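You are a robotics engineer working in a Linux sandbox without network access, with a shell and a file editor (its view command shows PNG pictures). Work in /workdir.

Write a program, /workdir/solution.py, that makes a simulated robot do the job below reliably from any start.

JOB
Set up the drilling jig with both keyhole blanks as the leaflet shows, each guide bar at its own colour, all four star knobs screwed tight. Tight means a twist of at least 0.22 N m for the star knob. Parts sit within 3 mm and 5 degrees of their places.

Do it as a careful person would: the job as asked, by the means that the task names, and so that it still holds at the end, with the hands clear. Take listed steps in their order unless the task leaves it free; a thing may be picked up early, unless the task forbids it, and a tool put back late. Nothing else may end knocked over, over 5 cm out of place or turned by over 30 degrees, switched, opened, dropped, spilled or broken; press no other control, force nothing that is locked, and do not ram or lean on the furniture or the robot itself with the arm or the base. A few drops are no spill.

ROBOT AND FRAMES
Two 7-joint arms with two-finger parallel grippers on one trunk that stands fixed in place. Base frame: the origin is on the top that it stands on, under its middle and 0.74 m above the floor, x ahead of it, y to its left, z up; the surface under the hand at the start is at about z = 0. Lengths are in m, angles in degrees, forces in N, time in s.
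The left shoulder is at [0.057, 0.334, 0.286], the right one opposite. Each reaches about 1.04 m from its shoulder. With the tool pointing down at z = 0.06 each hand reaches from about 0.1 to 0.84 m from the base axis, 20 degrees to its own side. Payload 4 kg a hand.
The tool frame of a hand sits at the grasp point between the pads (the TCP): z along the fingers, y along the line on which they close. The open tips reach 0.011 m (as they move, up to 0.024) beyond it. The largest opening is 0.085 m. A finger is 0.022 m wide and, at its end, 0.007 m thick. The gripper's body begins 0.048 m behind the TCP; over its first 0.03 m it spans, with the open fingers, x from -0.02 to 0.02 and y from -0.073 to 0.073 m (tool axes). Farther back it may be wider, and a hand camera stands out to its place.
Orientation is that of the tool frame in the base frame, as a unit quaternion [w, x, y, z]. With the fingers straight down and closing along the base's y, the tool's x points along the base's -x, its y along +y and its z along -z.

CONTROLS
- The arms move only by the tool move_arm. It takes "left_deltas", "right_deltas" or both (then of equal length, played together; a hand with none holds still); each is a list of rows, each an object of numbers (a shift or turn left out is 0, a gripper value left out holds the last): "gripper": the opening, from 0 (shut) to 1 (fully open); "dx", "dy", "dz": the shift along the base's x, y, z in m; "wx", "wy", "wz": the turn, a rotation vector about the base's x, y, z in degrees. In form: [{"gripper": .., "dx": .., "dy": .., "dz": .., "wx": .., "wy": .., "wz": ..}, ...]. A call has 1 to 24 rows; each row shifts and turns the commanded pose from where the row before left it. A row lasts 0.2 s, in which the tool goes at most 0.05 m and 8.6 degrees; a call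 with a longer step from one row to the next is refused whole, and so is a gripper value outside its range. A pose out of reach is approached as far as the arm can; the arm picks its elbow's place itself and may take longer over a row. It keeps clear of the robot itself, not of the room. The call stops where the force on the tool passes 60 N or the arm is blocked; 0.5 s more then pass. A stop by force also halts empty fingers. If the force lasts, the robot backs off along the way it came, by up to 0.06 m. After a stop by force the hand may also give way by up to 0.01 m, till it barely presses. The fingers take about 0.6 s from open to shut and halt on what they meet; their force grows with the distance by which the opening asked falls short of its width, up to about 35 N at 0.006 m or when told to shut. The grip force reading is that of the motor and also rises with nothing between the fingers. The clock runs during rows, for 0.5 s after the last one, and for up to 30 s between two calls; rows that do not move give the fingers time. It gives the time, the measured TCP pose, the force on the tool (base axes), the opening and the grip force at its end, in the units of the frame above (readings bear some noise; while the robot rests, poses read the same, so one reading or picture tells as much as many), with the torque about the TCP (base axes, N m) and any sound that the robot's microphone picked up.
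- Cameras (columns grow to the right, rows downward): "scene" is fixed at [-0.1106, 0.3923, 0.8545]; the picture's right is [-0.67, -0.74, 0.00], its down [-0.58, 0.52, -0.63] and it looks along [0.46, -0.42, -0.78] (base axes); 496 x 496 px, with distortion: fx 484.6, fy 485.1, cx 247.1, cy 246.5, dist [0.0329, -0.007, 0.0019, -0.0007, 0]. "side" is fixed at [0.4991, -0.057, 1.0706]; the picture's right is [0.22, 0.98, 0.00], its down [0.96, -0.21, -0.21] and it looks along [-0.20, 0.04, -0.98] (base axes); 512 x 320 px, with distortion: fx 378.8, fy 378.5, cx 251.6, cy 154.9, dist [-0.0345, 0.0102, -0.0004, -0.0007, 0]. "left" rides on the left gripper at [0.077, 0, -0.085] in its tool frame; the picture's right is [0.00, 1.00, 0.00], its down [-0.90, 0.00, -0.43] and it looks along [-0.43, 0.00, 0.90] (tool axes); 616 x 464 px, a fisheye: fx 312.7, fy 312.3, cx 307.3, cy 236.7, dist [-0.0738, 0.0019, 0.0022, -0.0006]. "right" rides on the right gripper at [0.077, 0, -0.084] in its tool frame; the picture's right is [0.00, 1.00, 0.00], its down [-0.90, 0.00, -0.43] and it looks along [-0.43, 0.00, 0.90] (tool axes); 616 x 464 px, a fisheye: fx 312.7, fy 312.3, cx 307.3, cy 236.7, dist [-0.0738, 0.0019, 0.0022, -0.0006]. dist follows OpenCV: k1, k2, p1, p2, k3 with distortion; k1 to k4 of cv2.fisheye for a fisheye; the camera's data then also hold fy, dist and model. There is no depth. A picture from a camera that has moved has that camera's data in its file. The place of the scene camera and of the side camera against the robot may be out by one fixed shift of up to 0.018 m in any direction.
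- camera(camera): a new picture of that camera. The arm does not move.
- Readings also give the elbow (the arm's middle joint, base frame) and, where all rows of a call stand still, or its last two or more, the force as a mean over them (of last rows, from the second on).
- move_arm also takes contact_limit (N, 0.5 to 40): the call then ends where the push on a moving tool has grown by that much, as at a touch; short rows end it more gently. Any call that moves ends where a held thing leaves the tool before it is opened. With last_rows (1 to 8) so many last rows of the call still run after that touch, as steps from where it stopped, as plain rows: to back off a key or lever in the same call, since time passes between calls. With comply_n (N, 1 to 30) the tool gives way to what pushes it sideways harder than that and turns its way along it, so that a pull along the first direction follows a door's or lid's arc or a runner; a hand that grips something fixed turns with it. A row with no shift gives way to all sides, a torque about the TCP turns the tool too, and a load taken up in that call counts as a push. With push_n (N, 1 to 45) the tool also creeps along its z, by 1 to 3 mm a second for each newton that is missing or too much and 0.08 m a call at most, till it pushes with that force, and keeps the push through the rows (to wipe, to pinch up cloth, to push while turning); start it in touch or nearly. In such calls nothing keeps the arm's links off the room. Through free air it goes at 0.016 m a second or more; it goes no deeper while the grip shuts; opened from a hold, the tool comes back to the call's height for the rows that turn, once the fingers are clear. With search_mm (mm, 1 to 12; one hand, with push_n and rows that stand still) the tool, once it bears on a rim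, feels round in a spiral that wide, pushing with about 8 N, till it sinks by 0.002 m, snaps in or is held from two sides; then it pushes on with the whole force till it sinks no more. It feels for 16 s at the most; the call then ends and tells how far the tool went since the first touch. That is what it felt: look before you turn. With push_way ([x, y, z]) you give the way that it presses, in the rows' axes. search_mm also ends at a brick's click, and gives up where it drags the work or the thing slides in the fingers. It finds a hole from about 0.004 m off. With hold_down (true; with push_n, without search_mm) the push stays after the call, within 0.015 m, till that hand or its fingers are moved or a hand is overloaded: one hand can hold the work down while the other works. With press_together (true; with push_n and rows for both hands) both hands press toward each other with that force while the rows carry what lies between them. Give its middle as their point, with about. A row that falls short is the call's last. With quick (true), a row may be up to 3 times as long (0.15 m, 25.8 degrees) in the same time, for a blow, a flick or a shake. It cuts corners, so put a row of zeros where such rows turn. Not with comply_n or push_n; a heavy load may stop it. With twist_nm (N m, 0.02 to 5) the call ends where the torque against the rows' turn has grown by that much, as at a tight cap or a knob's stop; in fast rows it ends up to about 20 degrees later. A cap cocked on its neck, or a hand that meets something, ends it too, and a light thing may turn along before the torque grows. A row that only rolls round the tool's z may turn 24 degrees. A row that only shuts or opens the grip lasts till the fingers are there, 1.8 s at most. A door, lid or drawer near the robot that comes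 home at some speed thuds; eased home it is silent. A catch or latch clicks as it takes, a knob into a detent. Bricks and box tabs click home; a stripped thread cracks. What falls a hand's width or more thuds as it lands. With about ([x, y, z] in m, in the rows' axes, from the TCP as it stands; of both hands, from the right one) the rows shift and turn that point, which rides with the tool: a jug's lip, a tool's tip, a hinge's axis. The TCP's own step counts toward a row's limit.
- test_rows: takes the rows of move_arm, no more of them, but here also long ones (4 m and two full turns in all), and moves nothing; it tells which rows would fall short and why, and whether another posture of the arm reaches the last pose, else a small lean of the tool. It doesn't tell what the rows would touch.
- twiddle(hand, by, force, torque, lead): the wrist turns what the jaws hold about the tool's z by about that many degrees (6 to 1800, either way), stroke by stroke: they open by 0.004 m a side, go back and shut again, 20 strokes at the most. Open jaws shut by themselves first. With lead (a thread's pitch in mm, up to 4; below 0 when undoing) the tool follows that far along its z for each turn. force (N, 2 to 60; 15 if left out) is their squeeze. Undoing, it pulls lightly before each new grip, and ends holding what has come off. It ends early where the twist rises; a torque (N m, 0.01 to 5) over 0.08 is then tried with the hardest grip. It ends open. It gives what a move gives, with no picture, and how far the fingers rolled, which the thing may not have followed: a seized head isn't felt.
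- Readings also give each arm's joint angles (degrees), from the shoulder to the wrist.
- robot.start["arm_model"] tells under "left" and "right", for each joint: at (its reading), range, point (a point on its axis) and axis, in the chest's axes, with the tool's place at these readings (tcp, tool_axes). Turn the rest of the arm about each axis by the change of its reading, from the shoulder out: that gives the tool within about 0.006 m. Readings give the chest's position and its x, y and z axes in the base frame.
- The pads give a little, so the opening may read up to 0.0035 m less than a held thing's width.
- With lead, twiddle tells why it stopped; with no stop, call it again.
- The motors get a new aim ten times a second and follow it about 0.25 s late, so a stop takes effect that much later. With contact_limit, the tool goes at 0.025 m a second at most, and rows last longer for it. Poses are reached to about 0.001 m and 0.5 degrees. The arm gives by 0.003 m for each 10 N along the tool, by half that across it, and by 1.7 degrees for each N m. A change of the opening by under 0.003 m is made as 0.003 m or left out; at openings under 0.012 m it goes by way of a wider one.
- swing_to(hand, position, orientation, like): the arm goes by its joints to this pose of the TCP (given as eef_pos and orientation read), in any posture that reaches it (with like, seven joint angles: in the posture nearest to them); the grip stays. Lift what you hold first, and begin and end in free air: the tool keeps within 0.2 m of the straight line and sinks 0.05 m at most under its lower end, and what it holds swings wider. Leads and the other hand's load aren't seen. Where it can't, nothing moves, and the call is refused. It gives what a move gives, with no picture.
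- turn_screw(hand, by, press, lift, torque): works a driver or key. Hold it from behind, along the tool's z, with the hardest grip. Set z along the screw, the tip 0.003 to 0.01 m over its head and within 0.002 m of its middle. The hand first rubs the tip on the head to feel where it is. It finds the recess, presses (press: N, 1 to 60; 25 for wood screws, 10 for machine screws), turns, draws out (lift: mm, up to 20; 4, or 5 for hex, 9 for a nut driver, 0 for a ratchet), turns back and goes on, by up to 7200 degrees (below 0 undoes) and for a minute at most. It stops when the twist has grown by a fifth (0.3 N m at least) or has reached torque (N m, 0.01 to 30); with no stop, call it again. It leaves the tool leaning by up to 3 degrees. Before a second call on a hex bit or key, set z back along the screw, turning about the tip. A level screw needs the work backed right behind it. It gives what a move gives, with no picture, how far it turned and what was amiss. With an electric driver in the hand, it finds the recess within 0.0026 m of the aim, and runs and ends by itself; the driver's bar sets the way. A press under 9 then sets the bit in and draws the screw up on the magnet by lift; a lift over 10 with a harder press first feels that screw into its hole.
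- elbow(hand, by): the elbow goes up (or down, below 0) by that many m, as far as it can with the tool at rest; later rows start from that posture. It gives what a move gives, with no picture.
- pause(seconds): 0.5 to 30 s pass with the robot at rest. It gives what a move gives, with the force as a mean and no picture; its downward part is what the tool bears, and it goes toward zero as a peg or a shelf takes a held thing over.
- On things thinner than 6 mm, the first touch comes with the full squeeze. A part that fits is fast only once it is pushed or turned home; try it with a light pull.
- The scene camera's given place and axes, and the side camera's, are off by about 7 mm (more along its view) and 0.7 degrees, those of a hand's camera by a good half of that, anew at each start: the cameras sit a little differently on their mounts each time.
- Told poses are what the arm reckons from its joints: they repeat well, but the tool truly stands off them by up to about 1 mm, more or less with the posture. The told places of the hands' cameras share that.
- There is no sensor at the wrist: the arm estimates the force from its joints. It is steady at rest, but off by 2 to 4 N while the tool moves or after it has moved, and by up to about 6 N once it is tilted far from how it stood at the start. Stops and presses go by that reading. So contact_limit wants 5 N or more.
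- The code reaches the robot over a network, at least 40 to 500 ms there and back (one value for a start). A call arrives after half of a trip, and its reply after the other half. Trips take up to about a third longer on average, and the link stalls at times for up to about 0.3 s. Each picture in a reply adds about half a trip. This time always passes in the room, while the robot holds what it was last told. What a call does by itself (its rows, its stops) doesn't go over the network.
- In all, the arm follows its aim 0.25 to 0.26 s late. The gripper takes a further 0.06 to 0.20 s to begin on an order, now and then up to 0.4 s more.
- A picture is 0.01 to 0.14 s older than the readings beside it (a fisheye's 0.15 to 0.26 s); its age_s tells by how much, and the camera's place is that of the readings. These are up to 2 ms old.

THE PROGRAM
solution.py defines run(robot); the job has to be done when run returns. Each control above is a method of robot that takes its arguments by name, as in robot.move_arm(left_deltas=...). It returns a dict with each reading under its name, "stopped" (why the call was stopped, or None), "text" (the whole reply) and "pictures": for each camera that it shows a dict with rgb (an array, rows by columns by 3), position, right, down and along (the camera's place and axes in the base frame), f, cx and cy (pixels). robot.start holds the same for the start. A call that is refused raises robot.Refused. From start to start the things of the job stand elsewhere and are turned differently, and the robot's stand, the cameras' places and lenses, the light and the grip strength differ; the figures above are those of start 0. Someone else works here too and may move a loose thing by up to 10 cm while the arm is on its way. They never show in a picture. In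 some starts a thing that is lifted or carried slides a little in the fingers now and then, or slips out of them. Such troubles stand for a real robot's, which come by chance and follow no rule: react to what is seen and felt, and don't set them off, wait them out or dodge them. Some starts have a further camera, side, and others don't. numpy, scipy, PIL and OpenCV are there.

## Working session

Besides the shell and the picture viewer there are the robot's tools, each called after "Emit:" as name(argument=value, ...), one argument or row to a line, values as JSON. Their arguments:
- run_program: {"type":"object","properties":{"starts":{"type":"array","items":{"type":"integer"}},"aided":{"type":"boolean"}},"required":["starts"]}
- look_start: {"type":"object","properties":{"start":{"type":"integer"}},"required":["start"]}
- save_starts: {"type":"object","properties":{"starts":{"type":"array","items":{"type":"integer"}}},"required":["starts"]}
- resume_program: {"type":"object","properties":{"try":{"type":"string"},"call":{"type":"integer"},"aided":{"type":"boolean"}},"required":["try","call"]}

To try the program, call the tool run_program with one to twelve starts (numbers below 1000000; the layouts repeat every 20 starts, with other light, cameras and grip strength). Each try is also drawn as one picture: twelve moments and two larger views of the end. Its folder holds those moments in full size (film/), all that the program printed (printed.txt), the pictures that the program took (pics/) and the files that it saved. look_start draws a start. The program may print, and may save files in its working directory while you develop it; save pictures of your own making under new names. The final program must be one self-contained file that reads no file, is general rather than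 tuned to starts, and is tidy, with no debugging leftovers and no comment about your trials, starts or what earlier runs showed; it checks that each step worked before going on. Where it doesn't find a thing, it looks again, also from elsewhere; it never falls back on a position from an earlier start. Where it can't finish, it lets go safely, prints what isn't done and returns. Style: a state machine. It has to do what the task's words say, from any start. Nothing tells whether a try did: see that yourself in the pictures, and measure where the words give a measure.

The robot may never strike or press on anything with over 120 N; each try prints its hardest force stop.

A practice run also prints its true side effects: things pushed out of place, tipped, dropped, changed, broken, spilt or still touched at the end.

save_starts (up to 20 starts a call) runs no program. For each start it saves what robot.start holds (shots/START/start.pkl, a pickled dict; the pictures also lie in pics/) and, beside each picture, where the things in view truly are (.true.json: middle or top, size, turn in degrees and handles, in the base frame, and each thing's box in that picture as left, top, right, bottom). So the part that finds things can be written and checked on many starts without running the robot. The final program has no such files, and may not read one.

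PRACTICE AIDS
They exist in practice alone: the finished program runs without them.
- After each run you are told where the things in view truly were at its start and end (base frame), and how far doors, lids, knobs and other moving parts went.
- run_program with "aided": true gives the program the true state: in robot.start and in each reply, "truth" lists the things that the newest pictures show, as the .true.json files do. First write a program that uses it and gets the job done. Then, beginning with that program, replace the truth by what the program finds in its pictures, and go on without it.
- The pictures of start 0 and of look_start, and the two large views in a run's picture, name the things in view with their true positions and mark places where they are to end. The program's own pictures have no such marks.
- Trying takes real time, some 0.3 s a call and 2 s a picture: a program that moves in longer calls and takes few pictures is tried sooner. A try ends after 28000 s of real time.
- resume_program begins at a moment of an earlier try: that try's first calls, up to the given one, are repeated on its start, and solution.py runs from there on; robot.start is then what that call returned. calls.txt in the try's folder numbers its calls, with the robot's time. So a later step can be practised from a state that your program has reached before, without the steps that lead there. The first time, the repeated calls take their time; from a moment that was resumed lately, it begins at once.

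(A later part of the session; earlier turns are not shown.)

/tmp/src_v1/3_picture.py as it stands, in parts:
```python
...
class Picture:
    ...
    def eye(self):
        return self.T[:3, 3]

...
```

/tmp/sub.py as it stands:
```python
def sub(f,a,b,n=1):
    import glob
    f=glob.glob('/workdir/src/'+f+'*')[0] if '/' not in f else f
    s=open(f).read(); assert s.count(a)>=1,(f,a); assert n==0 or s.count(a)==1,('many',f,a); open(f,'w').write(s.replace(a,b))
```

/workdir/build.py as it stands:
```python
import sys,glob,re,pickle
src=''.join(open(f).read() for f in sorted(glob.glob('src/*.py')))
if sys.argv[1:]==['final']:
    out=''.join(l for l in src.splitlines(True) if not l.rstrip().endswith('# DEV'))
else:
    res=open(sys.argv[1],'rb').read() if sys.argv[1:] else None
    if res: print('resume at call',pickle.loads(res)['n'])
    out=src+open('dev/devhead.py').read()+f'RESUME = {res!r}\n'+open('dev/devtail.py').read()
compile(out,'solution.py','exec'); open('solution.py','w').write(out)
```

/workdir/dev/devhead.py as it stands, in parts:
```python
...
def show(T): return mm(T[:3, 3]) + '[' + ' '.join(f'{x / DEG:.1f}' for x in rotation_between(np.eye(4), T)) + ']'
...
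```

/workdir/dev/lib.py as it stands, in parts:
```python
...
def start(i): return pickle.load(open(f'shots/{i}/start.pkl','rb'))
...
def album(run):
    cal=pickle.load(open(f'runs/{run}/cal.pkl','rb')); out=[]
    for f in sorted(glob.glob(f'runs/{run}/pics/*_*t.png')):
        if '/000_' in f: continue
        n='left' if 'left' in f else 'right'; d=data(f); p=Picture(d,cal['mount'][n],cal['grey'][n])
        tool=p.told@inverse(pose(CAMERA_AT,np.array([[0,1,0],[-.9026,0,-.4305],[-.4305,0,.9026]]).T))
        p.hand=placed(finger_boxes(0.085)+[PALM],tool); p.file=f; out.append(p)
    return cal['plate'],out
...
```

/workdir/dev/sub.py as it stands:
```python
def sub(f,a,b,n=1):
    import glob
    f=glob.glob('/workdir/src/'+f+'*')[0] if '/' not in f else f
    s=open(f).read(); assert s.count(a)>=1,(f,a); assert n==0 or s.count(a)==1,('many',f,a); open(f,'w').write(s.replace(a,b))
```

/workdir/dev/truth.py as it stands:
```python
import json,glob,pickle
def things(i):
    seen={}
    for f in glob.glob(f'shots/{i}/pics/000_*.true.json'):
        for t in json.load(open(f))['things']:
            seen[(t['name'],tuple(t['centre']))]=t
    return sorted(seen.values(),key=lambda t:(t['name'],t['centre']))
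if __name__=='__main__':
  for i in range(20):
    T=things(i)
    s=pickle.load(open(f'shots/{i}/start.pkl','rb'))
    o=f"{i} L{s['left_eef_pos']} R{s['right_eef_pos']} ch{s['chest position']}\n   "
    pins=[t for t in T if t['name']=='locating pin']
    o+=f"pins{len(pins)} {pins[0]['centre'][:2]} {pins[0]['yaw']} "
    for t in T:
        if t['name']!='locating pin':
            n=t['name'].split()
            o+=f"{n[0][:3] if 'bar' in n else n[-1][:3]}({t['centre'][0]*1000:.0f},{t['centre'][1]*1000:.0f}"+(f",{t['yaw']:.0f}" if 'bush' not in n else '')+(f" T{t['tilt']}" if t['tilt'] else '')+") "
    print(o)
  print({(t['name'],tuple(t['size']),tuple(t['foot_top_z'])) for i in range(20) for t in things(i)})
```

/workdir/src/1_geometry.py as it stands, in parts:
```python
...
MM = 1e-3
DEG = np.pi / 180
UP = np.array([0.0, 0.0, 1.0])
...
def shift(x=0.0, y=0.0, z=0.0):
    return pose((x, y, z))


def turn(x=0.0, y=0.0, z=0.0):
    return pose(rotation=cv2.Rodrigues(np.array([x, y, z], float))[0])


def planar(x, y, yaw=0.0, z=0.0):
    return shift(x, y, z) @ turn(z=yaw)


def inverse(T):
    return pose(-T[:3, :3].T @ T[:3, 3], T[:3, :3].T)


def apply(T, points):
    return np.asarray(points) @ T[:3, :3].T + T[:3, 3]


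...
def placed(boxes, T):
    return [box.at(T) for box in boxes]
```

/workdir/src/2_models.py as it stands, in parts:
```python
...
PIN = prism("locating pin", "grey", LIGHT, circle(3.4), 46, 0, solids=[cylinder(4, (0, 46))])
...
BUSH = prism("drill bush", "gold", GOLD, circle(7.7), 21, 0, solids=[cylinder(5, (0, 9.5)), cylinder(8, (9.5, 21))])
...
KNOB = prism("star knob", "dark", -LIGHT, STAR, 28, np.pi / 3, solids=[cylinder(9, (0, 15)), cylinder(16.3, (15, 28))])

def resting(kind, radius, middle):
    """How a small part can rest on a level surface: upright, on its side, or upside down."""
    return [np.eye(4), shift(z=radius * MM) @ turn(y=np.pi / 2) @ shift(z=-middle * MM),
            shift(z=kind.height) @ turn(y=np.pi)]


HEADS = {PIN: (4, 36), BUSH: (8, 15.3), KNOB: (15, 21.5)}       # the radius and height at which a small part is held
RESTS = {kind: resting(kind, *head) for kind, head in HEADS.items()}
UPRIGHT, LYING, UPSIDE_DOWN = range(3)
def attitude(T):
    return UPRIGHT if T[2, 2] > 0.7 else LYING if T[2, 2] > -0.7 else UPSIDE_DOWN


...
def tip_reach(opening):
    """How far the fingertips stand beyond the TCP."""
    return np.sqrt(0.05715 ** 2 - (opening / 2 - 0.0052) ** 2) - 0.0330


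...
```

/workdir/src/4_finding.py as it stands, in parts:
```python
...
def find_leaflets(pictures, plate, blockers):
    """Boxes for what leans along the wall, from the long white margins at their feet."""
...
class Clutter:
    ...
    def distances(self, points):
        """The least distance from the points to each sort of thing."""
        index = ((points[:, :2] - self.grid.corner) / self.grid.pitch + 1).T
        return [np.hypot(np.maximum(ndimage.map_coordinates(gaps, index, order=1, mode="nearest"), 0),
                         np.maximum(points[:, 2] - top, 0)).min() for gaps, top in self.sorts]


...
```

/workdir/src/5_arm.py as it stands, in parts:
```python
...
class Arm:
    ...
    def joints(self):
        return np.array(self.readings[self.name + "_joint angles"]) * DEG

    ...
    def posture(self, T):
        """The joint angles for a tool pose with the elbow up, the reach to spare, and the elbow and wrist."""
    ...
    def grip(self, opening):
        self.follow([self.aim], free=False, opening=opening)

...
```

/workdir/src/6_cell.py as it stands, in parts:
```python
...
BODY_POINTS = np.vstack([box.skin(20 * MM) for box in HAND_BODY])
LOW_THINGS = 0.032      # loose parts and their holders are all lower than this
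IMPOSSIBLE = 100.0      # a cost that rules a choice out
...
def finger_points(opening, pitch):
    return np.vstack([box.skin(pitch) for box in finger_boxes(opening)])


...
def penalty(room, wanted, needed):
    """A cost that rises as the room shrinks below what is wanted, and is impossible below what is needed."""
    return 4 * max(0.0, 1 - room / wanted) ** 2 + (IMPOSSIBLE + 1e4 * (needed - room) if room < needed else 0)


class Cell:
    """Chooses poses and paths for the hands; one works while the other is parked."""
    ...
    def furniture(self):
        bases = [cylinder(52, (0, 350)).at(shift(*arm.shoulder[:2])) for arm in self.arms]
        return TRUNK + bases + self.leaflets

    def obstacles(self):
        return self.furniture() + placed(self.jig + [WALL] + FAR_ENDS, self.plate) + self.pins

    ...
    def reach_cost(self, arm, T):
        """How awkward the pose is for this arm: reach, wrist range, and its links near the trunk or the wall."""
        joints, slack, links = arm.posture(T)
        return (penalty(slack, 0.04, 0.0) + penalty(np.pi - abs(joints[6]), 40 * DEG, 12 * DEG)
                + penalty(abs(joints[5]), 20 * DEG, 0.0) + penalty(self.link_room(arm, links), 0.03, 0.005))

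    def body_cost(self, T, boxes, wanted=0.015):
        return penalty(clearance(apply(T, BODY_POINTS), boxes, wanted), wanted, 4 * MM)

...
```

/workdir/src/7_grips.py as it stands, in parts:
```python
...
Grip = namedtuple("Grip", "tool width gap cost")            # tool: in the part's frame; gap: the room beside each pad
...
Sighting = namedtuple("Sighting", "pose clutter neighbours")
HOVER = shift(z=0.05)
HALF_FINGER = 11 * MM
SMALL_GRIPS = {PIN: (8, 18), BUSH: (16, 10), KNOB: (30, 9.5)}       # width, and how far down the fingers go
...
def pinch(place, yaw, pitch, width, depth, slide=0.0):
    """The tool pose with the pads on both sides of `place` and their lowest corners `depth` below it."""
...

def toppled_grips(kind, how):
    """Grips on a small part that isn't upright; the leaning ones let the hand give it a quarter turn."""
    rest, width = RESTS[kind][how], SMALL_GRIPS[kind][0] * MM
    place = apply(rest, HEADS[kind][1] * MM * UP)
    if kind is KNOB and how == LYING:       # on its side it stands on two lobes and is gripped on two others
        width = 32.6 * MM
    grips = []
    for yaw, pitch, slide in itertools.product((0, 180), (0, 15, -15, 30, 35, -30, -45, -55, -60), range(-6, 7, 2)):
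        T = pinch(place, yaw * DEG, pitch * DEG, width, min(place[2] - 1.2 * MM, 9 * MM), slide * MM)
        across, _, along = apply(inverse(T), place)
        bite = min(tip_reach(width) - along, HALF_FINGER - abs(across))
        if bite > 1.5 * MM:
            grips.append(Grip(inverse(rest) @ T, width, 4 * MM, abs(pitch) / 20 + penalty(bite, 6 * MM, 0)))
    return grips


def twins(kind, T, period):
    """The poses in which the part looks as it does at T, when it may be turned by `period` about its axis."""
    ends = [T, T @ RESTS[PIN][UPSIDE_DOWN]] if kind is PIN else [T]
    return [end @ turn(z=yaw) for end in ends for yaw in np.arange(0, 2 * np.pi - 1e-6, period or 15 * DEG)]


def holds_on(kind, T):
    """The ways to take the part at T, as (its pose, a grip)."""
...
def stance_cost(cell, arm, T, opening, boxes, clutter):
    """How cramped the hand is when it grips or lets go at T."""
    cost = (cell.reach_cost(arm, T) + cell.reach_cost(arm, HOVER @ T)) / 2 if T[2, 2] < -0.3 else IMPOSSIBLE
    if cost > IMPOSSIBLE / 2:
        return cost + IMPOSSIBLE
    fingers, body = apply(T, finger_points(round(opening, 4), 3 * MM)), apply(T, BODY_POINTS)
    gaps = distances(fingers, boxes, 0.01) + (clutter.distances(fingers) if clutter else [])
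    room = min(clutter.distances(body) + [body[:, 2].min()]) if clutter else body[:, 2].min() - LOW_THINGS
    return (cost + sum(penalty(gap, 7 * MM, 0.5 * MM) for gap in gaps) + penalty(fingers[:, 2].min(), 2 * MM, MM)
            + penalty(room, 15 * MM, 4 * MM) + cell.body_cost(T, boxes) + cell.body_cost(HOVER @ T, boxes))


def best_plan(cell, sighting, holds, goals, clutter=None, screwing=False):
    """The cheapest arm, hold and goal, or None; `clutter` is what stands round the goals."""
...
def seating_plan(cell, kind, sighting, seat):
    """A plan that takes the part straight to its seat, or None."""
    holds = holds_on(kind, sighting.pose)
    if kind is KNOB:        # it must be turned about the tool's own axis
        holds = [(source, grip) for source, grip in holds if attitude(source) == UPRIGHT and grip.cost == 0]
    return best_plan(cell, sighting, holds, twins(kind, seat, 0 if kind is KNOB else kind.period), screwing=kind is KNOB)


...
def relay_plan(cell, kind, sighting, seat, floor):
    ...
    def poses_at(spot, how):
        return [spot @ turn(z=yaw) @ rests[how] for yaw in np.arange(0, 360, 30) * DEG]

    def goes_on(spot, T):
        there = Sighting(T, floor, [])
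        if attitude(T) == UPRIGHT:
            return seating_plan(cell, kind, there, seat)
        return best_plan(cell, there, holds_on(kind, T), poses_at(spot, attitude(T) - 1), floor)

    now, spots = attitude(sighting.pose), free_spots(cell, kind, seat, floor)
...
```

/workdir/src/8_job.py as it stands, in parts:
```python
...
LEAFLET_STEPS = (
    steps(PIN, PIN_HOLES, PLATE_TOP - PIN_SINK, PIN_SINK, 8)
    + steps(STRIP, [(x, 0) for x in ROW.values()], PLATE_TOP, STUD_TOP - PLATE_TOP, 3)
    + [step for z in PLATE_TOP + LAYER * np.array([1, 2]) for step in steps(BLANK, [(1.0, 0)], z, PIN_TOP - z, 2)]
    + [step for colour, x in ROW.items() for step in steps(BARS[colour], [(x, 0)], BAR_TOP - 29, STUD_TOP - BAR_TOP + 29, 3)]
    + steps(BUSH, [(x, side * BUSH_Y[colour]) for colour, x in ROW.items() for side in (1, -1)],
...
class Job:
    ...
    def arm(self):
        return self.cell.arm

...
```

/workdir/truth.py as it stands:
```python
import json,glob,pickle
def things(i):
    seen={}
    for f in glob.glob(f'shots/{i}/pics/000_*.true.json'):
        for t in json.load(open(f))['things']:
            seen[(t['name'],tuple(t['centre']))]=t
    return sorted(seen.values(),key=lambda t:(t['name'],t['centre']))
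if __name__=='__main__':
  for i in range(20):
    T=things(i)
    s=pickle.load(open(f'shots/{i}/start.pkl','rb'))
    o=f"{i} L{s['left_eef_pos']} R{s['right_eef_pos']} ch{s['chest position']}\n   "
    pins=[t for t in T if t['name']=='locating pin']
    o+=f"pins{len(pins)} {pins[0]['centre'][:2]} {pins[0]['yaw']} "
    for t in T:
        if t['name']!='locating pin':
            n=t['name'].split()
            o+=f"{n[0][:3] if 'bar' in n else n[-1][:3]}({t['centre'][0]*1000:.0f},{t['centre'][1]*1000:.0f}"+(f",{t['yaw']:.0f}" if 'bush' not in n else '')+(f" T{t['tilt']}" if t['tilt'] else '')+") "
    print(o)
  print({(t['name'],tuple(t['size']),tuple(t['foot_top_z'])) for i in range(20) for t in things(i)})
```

```bash
cd /workdir && cat > dev/t14.py <<'E'
import sys;sys.path.insert(0,'dev')
from lib import *
for kind in (BUSH,KNOB):
  print(kind.name)
  for g in toppled_grips(kind,LYING):
    A=RESTS[kind][LYING]@g.tool; B=g.tool
    if B[2,2]>-0.3: continue
    f=finger_points(round(g.width+0.005,4),3*MM)
    across,_,along=apply(inverse(g.tool),HEADS[kind][1]*MM*UP)
    print(f'pick lean {np.degrees(np.arccos(-A[2,2])):.0f} camup {A[2,0]:.2f} body {apply(A,BODY_POINTS)[:,2].min()*1e3:.0f} fing {apply(A,f)[:,2].min()*1e3:.1f} | put lean {np.degrees(np.arccos(-B[2,2])):.0f} body {apply(B,BODY_POINTS)[:,2].min()*1e3:.0f} fing {apply(B,f)[:,2].min()*1e3:.1f} bite {(tip_reach(g.width)-along)*1e3:.1f} {(HALF_FINGER-abs(across))*1e3:.1f} cost {g.cost:.1f}')
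E
python3 dev/t14.py
```

```text
drill bush
pick lean 30 camup 0.50 body 59 fing 1.4 | put lean 60 body -19 fing 4.0 bite 2.1 10.0 cost 3.2
pick lean 30 camup 0.50 body 59 fing 1.4 | put lean 60 body -21 fing 2.0 bite 3.1 8.3 cost 2.5
pick lean 30 camup 0.50 body 59 fing 1.4 | put lean 60 body -23 fing 0.0 bite 4.1 6.6 cost 1.9
pick lean 30 camup 0.50 body 59 fing 1.4 | put lean 60 body -25 fing -2.0 bite 5.1 4.8 cost 1.6
pick lean 30 camup 0.50 body 59 fing 1.4 | put lean 60 body -27 fing -4.0 bite 6.1 3.1 cost 2.4
pick lean 45 camup 0.71 body 46 fing 1.3 | put lean 45 body 17 fing 3.9 bite 2.0 7.6 cost 4.0
pick lean 45 camup 0.71 body 46 fing 1.3 | put lean 45 body 15 fing 1.9 bite 3.4 6.2 cost 3.0
pick lean 45 camup 0.71 body 46 fing 1.3 | put lean 45 body 13 fing -0.1 bite 4.8 4.8 cost 2.4
pick lean 45 camup 0.71 body 46 fing 1.3 | put lean 45 body 11 fing -2.1 bite 6.2 3.4 cost 3.0
pick lean 45 camup 0.71 body 46 fing 1.3 | put lean 45 body 9 fing -4.1 bite 7.6 2.0 cost 4.0
pick lean 55 camup 0.82 body 26 fing 1.3 | put lean 35 body 41 fing 4.8 bite 2.3 6.7 cost 4.3
pick lean 55 camup 0.82 body 26 fing 1.3 | put lean 35 body 39 fing 2.8 bite 3.9 5.6 cost 3.2
pick lean 55 camup 0.82 body 26 fing 1.3 | put lean 35 body 37 fing 0.8 bite 5.5 4.4 cost 3.0
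pick lean 55 camup 0.82 body 26 fing 1.3 | put lean 35 body 35 fing -1.2 bite 7.2 3.3 cost 3.6
pick lean 55 camup 0.82 body 26 fing 1.3 | put lean 35 body 33 fing -3.2 bite 8.8 2.1 cost 4.4
pick lean 60 camup 0.87 body 16 fing 1.3 | put lean 30 body 53 fing 6.5 bite 1.7 6.9 cost 5.1
pick lean 60 camup 0.87 body 16 fing 1.3 | put lean 30 body 51 fing 4.5 bite 3.4 5.9 cost 3.8
pick lean 60 camup 0.87 body 16 fing 1.3 | put lean 30 body 49 fing 2.5 bite 5.1 4.9 cost 3.1
pick lean 60 camup 0.87 body 16 fing 1.3 | put lean 30 body 47 fing 0.5 bite 6.9 3.9 cost 3.5
pick lean 60 camup 0.87 body 16 fing 1.3 | put lean 30 body 45 fing -1.5 bite 8.6 2.9 cost 4.1
pick lean 30 camup -0.50 body 48 fing 1.4 | put lean 60 body 10 fing -4.0 bite 6.1 3.1 cost 2.4
pick lean 30 camup -0.50 body 48 fing 1.4 | put lean 60 body 12 fing -2.0 bite 5.1 4.8 cost 1.6
pick lean 30 camup -0.50 body 48 fing 1.4 | put lean 60 body 14 fing 0.0 bite 4.1 6.6 cost 1.9
pick lean 30 camup -0.50 body 48 fing 1.4 | put lean 60 body 16 fing 2.0 bite 3.1 8.3 cost 2.5
pick lean 30 camup -0.50 body 48 fing 1.4 | put lean 60 body 18 fing 4.0 bite 2.1 10.0 cost 3.2
pick lean 35 camup -0.57 body 37 fing 1.3 | put lean 55 body 20 fing -4.2 bite 6.5 2.6 cost 3.0
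pick lean 35 camup -0.57 body 37 fing 1.3 | put lean 55 body 22 fing -2.2 bite 5.3 4.3 cost 2.1
pick lean 35 camup -0.57 body 37 fing 1.3 | put lean 55 body 24 fing -0.2 bite 4.2 5.9 cost 2.1
pick lean 35 camup -0.57 body 37 fing 1.3 | put lean 55 body 26 fing 1.8 bite 3.0 7.5 cost 2.7
pick lean 35 camup -0.57 body 37 fing 1.3 | put lean 55 body 28 fing 3.8 bite 1.9 9.2 cost 3.6
star knob
pick lean 30 camup 0.50 body 63 fing 6.5 | put lean 60 body -11 fing 12.4 bite 3.0 9.1 cost 2.5
pick lean 30 camup 0.50 body 63 fing 6.5 | put lean 60 body -13 fing 10.4 bite 4.0 10.9 cost 2.0
pick lean 30 camup 0.50 body 63 fing 6.5 | put lean 60 body -15 fing 8.4 bite 5.0 9.4 cost 1.6
pick lean 30 camup 0.50 body 63 fing 6.5 | put lean 60 body -17 fing 6.4 bite 6.0 7.7 cost 1.5
pick lean 30 camup 0.50 body 63 fing 6.5 | put lean 60 body -19 fing 4.4 bite 7.0 5.9 cost 1.5
pick lean 30 camup 0.50 body 63 fing 6.5 | put lean 60 body -21 fing 2.4 bite 8.0 4.2 cost 1.9
pick lean 30 camup 0.50 body 63 fing 6.5 | put lean 60 body -23 fing 0.4 bite 9.0 2.5 cost 2.9
pick lean 45 camup 0.71 body 50 fing 6.4 | put lean 45 body 24 fing 12.3 bite 2.1 10.6 cost 3.9
pick lean 45 camup 0.71 body 50 fing 6.4 | put lean 45 body 22 fing 10.3 bite 3.5 9.2 cost 2.9
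pick lean 45 camup 0.71 body 50 fing 6.4 | put lean 45 body 20 fing 8.3 bite 4.9 7.8 cost 2.4
pick lean 45 camup 0.71 body 50 fing 6.4 | put lean 45 body 18 fing 6.3 bite 6.4 6.4 cost 2.2
pick lean 45 camup 0.71 body 50 fing 6.4 | put lean 45 body 16 fing 4.3 bite 7.8 4.9 cost 2.4
pick lean 45 camup 0.71 body 50 fing 6.4 | put lean 45 body 14 fing 2.3 bite 9.2 3.5 cost 2.9
pick lean 45 camup 0.71 body 50 fing 6.4 | put lean 45 body 12 fing 0.3 bite 10.6 2.1 cost 3.9
pick lean 55 camup 0.82 body 30 fing 6.3 | put lean 35 body 48 fing 13.3 bite 1.9 9.7 cost 4.6
pick lean 55 camup 0.82 body 30 fing 6.3 | put lean 35 body 46 fing 11.3 bite 3.5 8.5 cost 3.4
pick lean 55 camup 0.82 body 30 fing 6.3 | put lean 35 body 44 fing 9.3 bite 5.2 7.4 cost 2.8
pick lean 55 camup 0.82 body 30 fing 6.3 | put lean 35 body 42 fing 7.3 bite 6.8 6.2 cost 2.8
pick lean 55 camup 0.82 body 30 fing 6.3 | put lean 35 body 40 fing 5.3 bite 8.4 5.1 cost 2.8
pick lean 55 camup 0.82 body 30 fing 6.3 | put lean 35 body 38 fing 3.3 bite 10.1 3.9 cost 3.2
pick lean 60 camup 0.87 body 20 fing 6.3 | put lean 30 body 59 fing 13.0 bite 2.8 8.8 cost 4.2
pick lean 60 camup 0.87 body 20 fing 6.3 | put lean 30 body 57 fing 11.0 bite 4.5 7.8 cost 3.2
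pick lean 60 camup 0.87 body 20 fing 6.3 | put lean 30 body 55 fing 9.0 bite 6.2 6.8 cost 3.0
pick lean 60 camup 0.87 body 20 fing 6.3 | put lean 30 body 53 fing 7.0 bite 8.0 5.8 cost 3.0
pick lean 60 camup 0.87 body 20 fing 6.3 | put lean 30 body 51 fing 5.0 bite 9.7 4.8 cost 3.2
pick lean 30 camup -0.50 body 52 fing 6.5 | put lean 60 body 14 fing 0.4 bite 9.0 2.5 cost 2.9
pick lean 30 camup -0.50 body 52 fing 6.5 | put lean 60 body 16 fing 2.4 bite 8.0 4.2 cost 1.9
pick lean 30 camup -0.50 body 52 fing 6.5 | put lean 60 body 18 fing 4.4 bite 7.0 5.9 cost 1.5
pick lean 30 camup -0.50 body 52 fing 6.5 | put lean 60 body 20 fing 6.4 bite 6.0 7.7 cost 1.5
pick lean 30 camup -0.50 body 52 fing 6.5 | put lean 60 body 22 fing 8.4 bite 5.0 9.4 cost 1.6
pick lean 30 camup -0.50 body 52 fing 6.5 | put lean 60 body 24 fing 10.4 bite 4.0 10.9 cost 2.0
pick lean 30 camup -0.50 body 52 fing 6.5 | put lean 60 body 26 fing 12.4 bite 3.0 9.1 cost 2.5
pick lean 35 camup -0.57 body 41 fing 6.5 | put lean 55 body 24 fing 0.2 bite 9.4 2.2 cost 3.3
pick lean 35 camup -0.57 body 41 fing 6.5 | put lean 55 body 26 fing 2.2 bite 8.3 3.9 cost 2.2
pick lean 35 camup -0.57 body 41 fing 6.5 | put lean 55 body 28 fing 4.2 bite 7.1 5.5 cost 1.8
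pick lean 35 camup -0.57 body 41 fing 6.5 | put lean 55 body 30 fing 6.2 bite 6.0 7.2 cost 1.8
pick lean 35 camup -0.57 body 41 fing 6.5 | put lean 55 body 32 fing 8.2 bite 4.8 8.8 cost 1.9
pick lean 35 camup -0.57 body 41 fing 6.5 | put lean 55 body 34 fing 10.2 bite 3.7 10.4 cost 2.4
pick lean 35 camup -0.57 body 41 fing 6.5 | put lean 55 body 36 fing 12.2 bite 2.5 9.9 cost 3.1
```

```bash
cd /workdir && python3 - <<'E'
import sys; sys.path.insert(0,'dev')
from sub import sub
sub('2','''def resting(kind, radius, middle):
    """How a small part can rest on a level surface: upright, on its side, or upside down."""
    return [np.eye(4), shift(z=radius * MM) @ turn(y=np.pi / 2) @ shift(z=-middle * MM),
            shift(z=kind.height) @ turn(y=np.pi)]


HEADS = {PIN: (4, 36), BUSH: (8, 15.3), KNOB: (15, 21.5)}       # the radius and height at which a small part is held
''','''def resting(kind, radius, length):
    """How a small part can rest on a level surface: upright, on its side, or upside down."""
    return [np.eye(4), shift(z=radius * MM) @ turn(y=np.pi / 2) @ shift(z=length / 2 * MM - kind.height),
            shift(z=kind.height) @ turn(y=np.pi)]


HEADS = {PIN: (4, 24), BUSH: (8, 11.5), KNOB: (15, 13)}     # the radius and length of the top end, by which it is held
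''')
s=open('src/7_grips.py').read()
i=s.index('def toppled_grips'); j=s.index('def twins')
s=s[:i]+'''def toppled_grips(kind, how):
    """Grips on a small part that isn't upright; the leaning ones let the hand give it a quarter turn."""
    rest, width = RESTS[kind][how], SMALL_GRIPS[kind][0] * MM
    if kind is KNOB and how == LYING:       # on its side it stands on two lobes and is gripped on two others
        width = 32.6 * MM
    axis = apply(rest, np.outer(kind.height - np.arange(0, HEADS[kind][1], 0.5) * MM, UP))
    place, grips = axis.mean(axis=0), []
    for yaw, pitch, slide in itertools.product((0, 180), (0, 16, -16, 23, -23, 30, -30, 35, -45, -55), range(-10, 11, 2)):
        T = pinch(place, yaw * DEG, pitch * DEG, width, min(place[2] - 1.4 * MM, 9 * MM), slide * MM)
        across, _, along = apply(inverse(T), axis).T
        covered = 0.5 * MM * (np.minimum(tip_reach(width) - along, HALF_FINGER - np.abs(across)) > MM).sum()
        if covered >= 4.5 * MM:
            grips.append(Grip(inverse(rest) @ T, width, 4 * MM, abs(pitch) / 20 + abs(slide) / 10 + penalty(covered, 0.012, 0)))
    return grips


'''+s[j:]
open('src/7_grips.py','w').write(s)
sub('7','if T[2, 2] < -0.3 else','if T[2, 2] < -0.25 else')
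sub('7','''        if attitude(T) == UPRIGHT:
            return seating_plan(cell, kind, there, seat)
        return best_plan(cell, there, holds_on(kind, T), poses_at(spot, attitude(T) - 1), floor)
''','''        return seating_plan(cell, kind, there, seat) or (
            attitude(T) != UPRIGHT and best_plan(cell, there, holds_on(kind, T), poses_at(spot, attitude(T) - 1), floor))
''')
E
python3 dev/t13.py
```

```text
Still running in the background as job /tmp/bash_jobs.1000/fb42267709f0 (pid 4092).
```

```bash
cat /tmp/bash_jobs.1000/fb42267709f0/stdout; kill -- -$(cat /tmp/bash_jobs.1000/fb42267709f0/pid); cd /workdir; cat > dev/t14.py <<'E'
import sys;sys.path.insert(0,'dev')
from lib import *
class R:
    def __init__(s,i): s.start=start(i)
r='009_start3'
pl,al=album(r); c=Cell(R(3)); c.plate=pl; c.leaflets=find_leaflets(al[:14],pl,c.furniture())
for a in c.arms: a.calibrated=True
c.arm=c.arms[0]
for s in LEAFLET_STEPS[:12]: c.jig=c.jig+placed(s.kind.solids,s.seat)
gs=toppled_grips(BUSH,LYING); print(len(gs),show(pl))
for st in LEAFLET_STEPS[12:16]:
  seat=pl@st.seat; print(show(seat))
  for g in gs:
    if g.tool[2,2]>-0.25: continue
    f=apply(g.tool,finger_points(0.021,3*MM))[:,2].min()
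    if f<0.0095: continue
    A=RESTS[BUSH][LYING]@g.tool
    o=f'pick {np.degrees(np.arccos(-A[2,2])):.0f} cam {A[2,0]:.2f} fing {f*1e3:.1f} cost {g.cost:.1f}'
    for a in c.arms:
        cs=[stance_cost(c,a,T@g.tool,0.021,c.obstacles(),None) for T in twins(BUSH,seat,0)]
        rs=[c.reach_cost(a,T@g.tool) for T in twins(BUSH,seat,0)]
        o+=f' | {a.name} {min(cs):.1f} at {np.argmin(cs)*15} n {sum(np.array(cs)<100)} reach {sum(np.array(rs)<100)}'
    print(o)
E
timeout 300 python3 dev/t14.py
```

```text
168 [314.5 89.6 0.0][0.0 0.0 -0.2]
[361.7 134.6 47.5][0.0 0.0 -0.2]
pick 16 cam 0.28 fing 11.5 cost 2.2 | left 228.0 at 15 n 0 reach 9 | right 181.1 at 135 n 0 reach 5
pick 16 cam -0.28 fing 11.5 cost 2.2 | left 116.2 at 240 n 0 reach 6 | right 3.0 at 120 n 1 reach 9
[361.3 44.2 47.5][0.0 0.0 -0.2]
pick 16 cam 0.28 fing 11.5 cost 2.2 | left 181.1 at 225 n 0 reach 8 | right 194.1 at 75 n 0 reach 9
pick 16 cam -0.28 fing 11.5 cost 2.2 | left 3.8 at 240 n 1 reach 6 | right 2.4 at 90 n 1 reach 8
[267.6 126.8 47.5][0.0 0.0 -0.2]
pick 16 cam 0.28 fing 11.5 cost 2.2 | left 160.1 at 105 n 0 reach 12 | right 166.3 at 45 n 0 reach 8
pick 16 cam -0.28 fing 11.5 cost 2.2 | left 5.3 at 270 n 1 reach 3 | right 3.4 at 345 n 1 reach 8
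[267.3 52.8 47.5][0.0 0.0 -0.2]
pick 16 cam 0.28 fing 11.5 cost 2.2 | left 177.6 at 180 n 0 reach 9 | right 253.7 at 90 n 0 reach 9
pick 16 cam -0.28 fing 11.5 cost 2.2 | left 6.6 at 45 n 1 reach 6 | right 2.8 at 330 n 3 reach 8
```

```bash
cd /workdir && python3 - <<'E'
import sys; sys.path.insert(0,'dev')
from sub import sub
sub('7','''    cost = (cell.reach_cost(arm, T) + cell.reach_cost(arm, HOVER @ T)) / 2 if T[2, 2] < -0.25 else IMPOSSIBLE
    if cost > IMPOSSIBLE / 2:
        return cost + IMPOSSIBLE
    fingers, body = apply(T, finger_points(round(opening, 4), 3 * MM)), apply(T, BODY_POINTS)
    gaps = distances(fingers, boxes, 0.01) + (clutter.distances(fingers) if clutter else [])
    room = min(clutter.distances(body) + [body[:, 2].min()]) if clutter else body[:, 2].min() - LOW_THINGS
    return (cost + sum(penalty(gap, 7 * MM, 0.5 * MM) for gap in gaps) + penalty(fingers[:, 2].min(), 2 * MM, MM)
            + penalty(room, 15 * MM, 4 * MM) + cell.body_cost(T, boxes) + cell.body_cost(HOVER @ T, boxes))
''','''    def terms():
        yield IMPOSSIBLE * (T[2, 2] > -0.25)
        fingers, body = apply(T, finger_points(round(opening, 4), 3 * MM)), apply(T, BODY_POINTS)
        yield penalty(fingers[:, 2].min(), 2 * MM, MM) + penalty(body[:, 2].min(), 15 * MM, 8 * MM)
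        yield cell.reach_cost(arm, T)
        if clutter:
            yield sum(penalty(gap, 7 * MM, 0.5 * MM) for gap in clutter.distances(fingers))
            yield penalty(min(clutter.distances(body)), 15 * MM, 4 * MM)
        yield sum(penalty(gap, 7 * MM, 0.5 * MM) for gap in distances(fingers, boxes, 0.01))
        yield cell.body_cost(T, boxes) + penalty(body[:, 2].min() - LOW_THINGS * (clutter is None), 15 * MM, 4 * MM)
        yield cell.body_cost(HOVER @ T, boxes) + IMPOSSIBLE * (cell.reach_cost(arm, HOVER @ T) >= IMPOSSIBLE)

    for cost in itertools.accumulate(terms()):
        if cost >= IMPOSSIBLE:
            break
    return cost
''')
sub('7','''def best_plan(cell, sighting, holds, goals, clutter=None, screwing=False):
    """The cheapest arm, hold and goal, or None; `clutter` is what stands round the goals."""''','''def best_plan(cell, sighting, holds, goals, clutter=None, screwing=False, short=0.0):
    """The cheapest arm, hold and goal, or None.

    `clutter` is what stands round the goals; the hand needs room only down to `short` above them.
    """''')
sub('7','''        T = goal @ grip.tool
        key = (arm.name, *np.round(T[:3].ravel(), 3))
        if key not in known:
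            known[key] = stance_cost(cell, arm, T, grip.width + 5 * MM, boxes, clutter), arm.posture(T).joints[6]
        cost, new_roll = known[key]
''','''        T = shift(z=short) @ goal @ grip.tool
        key = (arm.name, *np.round(T[:3].ravel(), 3))
        if key not in known:
            cost = stance_cost(cell, arm, T, grip.width + 5 * MM, boxes, clutter)
            known[key] = cost, arm.posture(T).joints[6] if cost < IMPOSSIBLE else 0.0
        cost, new_roll = known[key]
''')
sub('7','''    return best_plan(cell, sighting, holds, twins(kind, seat, 0 if kind is KNOB else kind.period), screwing=kind is KNOB)''',
'''        return best_plan(cell, sighting, holds, twins(kind, seat, 0), screwing=True)
    short = 4 * MM if attitude(sighting.pose) == LYING else 0.0     # the fingertips push it the rest of the way
    return best_plan(cell, sighting, holds, twins(kind, seat, kind.period), short=short)''')
sub('8','''        if kind in (PIN, BUSH):
            arm.press''','''        if kind in (PIN, BUSH) and attitude(self.plan_made.source) == UPRIGHT:
            arm.press''')
E
cat > dev/t13.py <<'E'
import sys;sys.path.insert(0,'dev')
from lib import *
class R:
    def __init__(s,i): s.start=start(i)
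r='009_start3'
pl,al=album(r); c=Cell(R(3)); c.plate=pl; c.leaflets=find_leaflets(al[:14],pl,c.furniture())
for a in c.arms: a.calibrated=True
c.arm=c.arms[0]
for s in LEAFLET_STEPS[:12]: c.jig=c.jig+placed(s.kind.solids,s.seat)
scr=c.furniture()+placed(c.jig,c.plate)
print([ (i,np.round(p.eye,2)) for i,p in enumerate(al[:14])])
for kind,seat in ((BUSH,LEAFLET_STEPS[12].seat),(BUSH,LEAFLET_STEPS[15].seat)):
  for xy in ((0.439,0.111),(0.14,0.05),(0.25,-0.1)):
    for yaw in range(0,360,60):
        T=planar(*xy,yaw*DEG)@RESTS[kind][LYING]
        sg=Sighting(T,None,[]); t=time.time()
        p=seating_plan(c,kind,sg,pl@seat); t1=time.time()
        o=f'{kind.name} {xy} {yaw} '
        if p: o+=f'direct {p.arm.name} {p.cost:.1f} pick z {(p.source@p.grip.tool)[:3,2]} put z {(p.goal@p.grip.tool)[:3,2]} g {p.grip.cost:.1f}'
        print(o,f'{t1-t:.1f}',flush=True)
E
timeout 500 python3 dev/t13.py
```

```text
[(0, array([0.33, 0.16, 0.27])), (1, array([0.36, 0.03, 0.27])), (2, array([0.23, 0.08, 0.27])), (3, array([0.16, 0.42, 0.38])), (4, array([0.46, 0.42, 0.38])), (5, array([0.16, 0.19, 0.38])), (6, array([0.46, 0.19, 0.38])), (7, array([0.24, 0.09, 0.27])), (8, array([0.36, 0.15, 0.27])), (9, array([0.34, 0.02, 0.27])), (10, array([ 0.16, -0.06,  0.38])), (11, array([ 0.46, -0.06,  0.38])), (12, array([ 0.16, -0.31,  0.38])), (13, array([ 0.46, -0.31,  0.38]))]
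drill bush (0.439, 0.111) 0 direct right 6.0 pick z [-0.276  0.    -0.961] put z [-0.477  0.834 -0.276] g 2.2 3.7
drill bush (0.439, 0.111) 60 direct right 7.7 pick z [-0.138 -0.239 -0.961] put z [-0.477  0.834 -0.276] g 2.2 1.2
drill bush (0.439, 0.111) 120  0.9
drill bush (0.439, 0.111) 180 direct right 5.6 pick z [ 0.276 -0.    -0.961] put z [-0.477  0.834 -0.276] g 1.7 2.9
drill bush (0.439, 0.111) 240  0.8
drill bush (0.439, 0.111) 300 direct right 8.2 pick z [-0.138  0.239 -0.961] put z [-0.477  0.834 -0.276] g 2.2 1.7
drill bush (0.14, 0.05) 0 direct right 6.1 pick z [-0.276  0.    -0.961] put z [-0.477  0.834 -0.276] g 2.2 3.1
drill bush (0.14, 0.05) 60 direct right 5.8 pick z [-0.138 -0.239 -0.961] put z [-0.477  0.834 -0.276] g 2.2 1.6
drill bush (0.14, 0.05) 120  0.5
drill bush (0.14, 0.05) 180  0.7
drill bush (0.14, 0.05) 240  0.4
drill bush (0.14, 0.05) 300 direct right 6.8 pick z [-0.195  0.338 -0.921] put z [-0.648  0.653 -0.391] g 3.1 2.6
drill bush (0.25, -0.1) 0 direct right 5.9 pick z [-0.276  0.    -0.961] put z [-0.477  0.834 -0.276] g 2.2 4.5
drill bush (0.25, -0.1) 60 direct right 5.7 pick z [-0.138 -0.239 -0.961] put z [-0.477  0.834 -0.276] g 2.2 3.2
drill bush (0.25, -0.1) 120 direct right 5.6 pick z [ 0.138 -0.239 -0.961] put z [-0.477  0.834 -0.276] g 2.2 3.3
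drill bush (0.25, -0.1) 180 direct left 7.3 pick z [ 0.276 -0.    -0.961] put z [ 0.245 -0.929 -0.276] g 2.2 2.8
drill bush (0.25, -0.1) 240 direct left 7.0 pick z [ 0.138  0.239 -0.961] put z [ 0.245 -0.929 -0.276] g 2.2 2.3
drill bush (0.25, -0.1) 300 direct right 6.1 pick z [-0.138  0.239 -0.961] put z [-0.477  0.834 -0.276] g 2.2 3.2
drill bush (0.439, 0.111) 0 direct right 5.7 pick z [-0.276  0.    -0.961] put z [ 0.831 -0.484 -0.276] g 2.2 3.9
drill bush (0.439, 0.111) 60 direct right 7.6 pick z [-0.138 -0.239 -0.961] put z [ 0.831 -0.484 -0.276] g 2.2 1.3
drill bush (0.439, 0.111) 120  0.9
drill bush (0.439, 0.111) 180 direct right 6.0 pick z [ 0.276 -0.    -0.961] put z [ 0.831 -0.484 -0.276] g 1.7 3.1
drill bush (0.439, 0.111) 240  0.8
drill bush (0.439, 0.111) 300 direct right 7.7 pick z [-0.138  0.239 -0.961] put z [ 0.831 -0.484 -0.276] g 2.2 1.7
drill bush (0.14, 0.05) 0 direct right 5.7 pick z [-0.276  0.    -0.961] put z [ 0.831 -0.484 -0.276] g 2.2 2.9
drill bush (0.14, 0.05) 60 direct right 5.6 pick z [-0.138 -0.239 -0.961] put z [ 0.831 -0.484 -0.276] g 2.2 1.4
drill bush (0.14, 0.05) 120  0.5
drill bush (0.14, 0.05) 180  0.7
drill bush (0.14, 0.05) 240  0.5
drill bush (0.14, 0.05) 300 direct right 6.4 pick z [-0.138  0.239 -0.961] put z [ 0.831 -0.484 -0.276] g 2.2 2.7
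drill bush (0.25, -0.1) 0 direct right 5.7 pick z [-0.276  0.    -0.961] put z [ 0.831 -0.484 -0.276] g 2.2 4.3
drill bush (0.25, -0.1) 60 direct right 5.6 pick z [-0.138 -0.239 -0.961] put z [ 0.831 -0.484 -0.276] g 2.2 3.1
drill bush (0.25, -0.1) 120 direct right 5.6 pick z [ 0.138 -0.239 -0.961] put z [ 0.831 -0.484 -0.276] g 2.2 3.2
drill bush (0.25, -0.1) 180 direct left 7.4 pick z [ 0.276 -0.    -0.961] put z [ 0.682  0.677 -0.276] g 2.2 2.9
drill bush (0.25, -0.1) 240 direct left 7.1 pick z [ 0.138  0.239 -0.961] put z [ 0.682  0.677 -0.276] g 2.2 2.4
drill bush (0.25, -0.1) 300 direct right 5.8 pick z [-0.138  0.239 -0.961] put z [ 0.831 -0.484 -0.276] g 2.2 2.9
```

```bash
cd /workdir && python3 build.py
```

```text
(no output)
```

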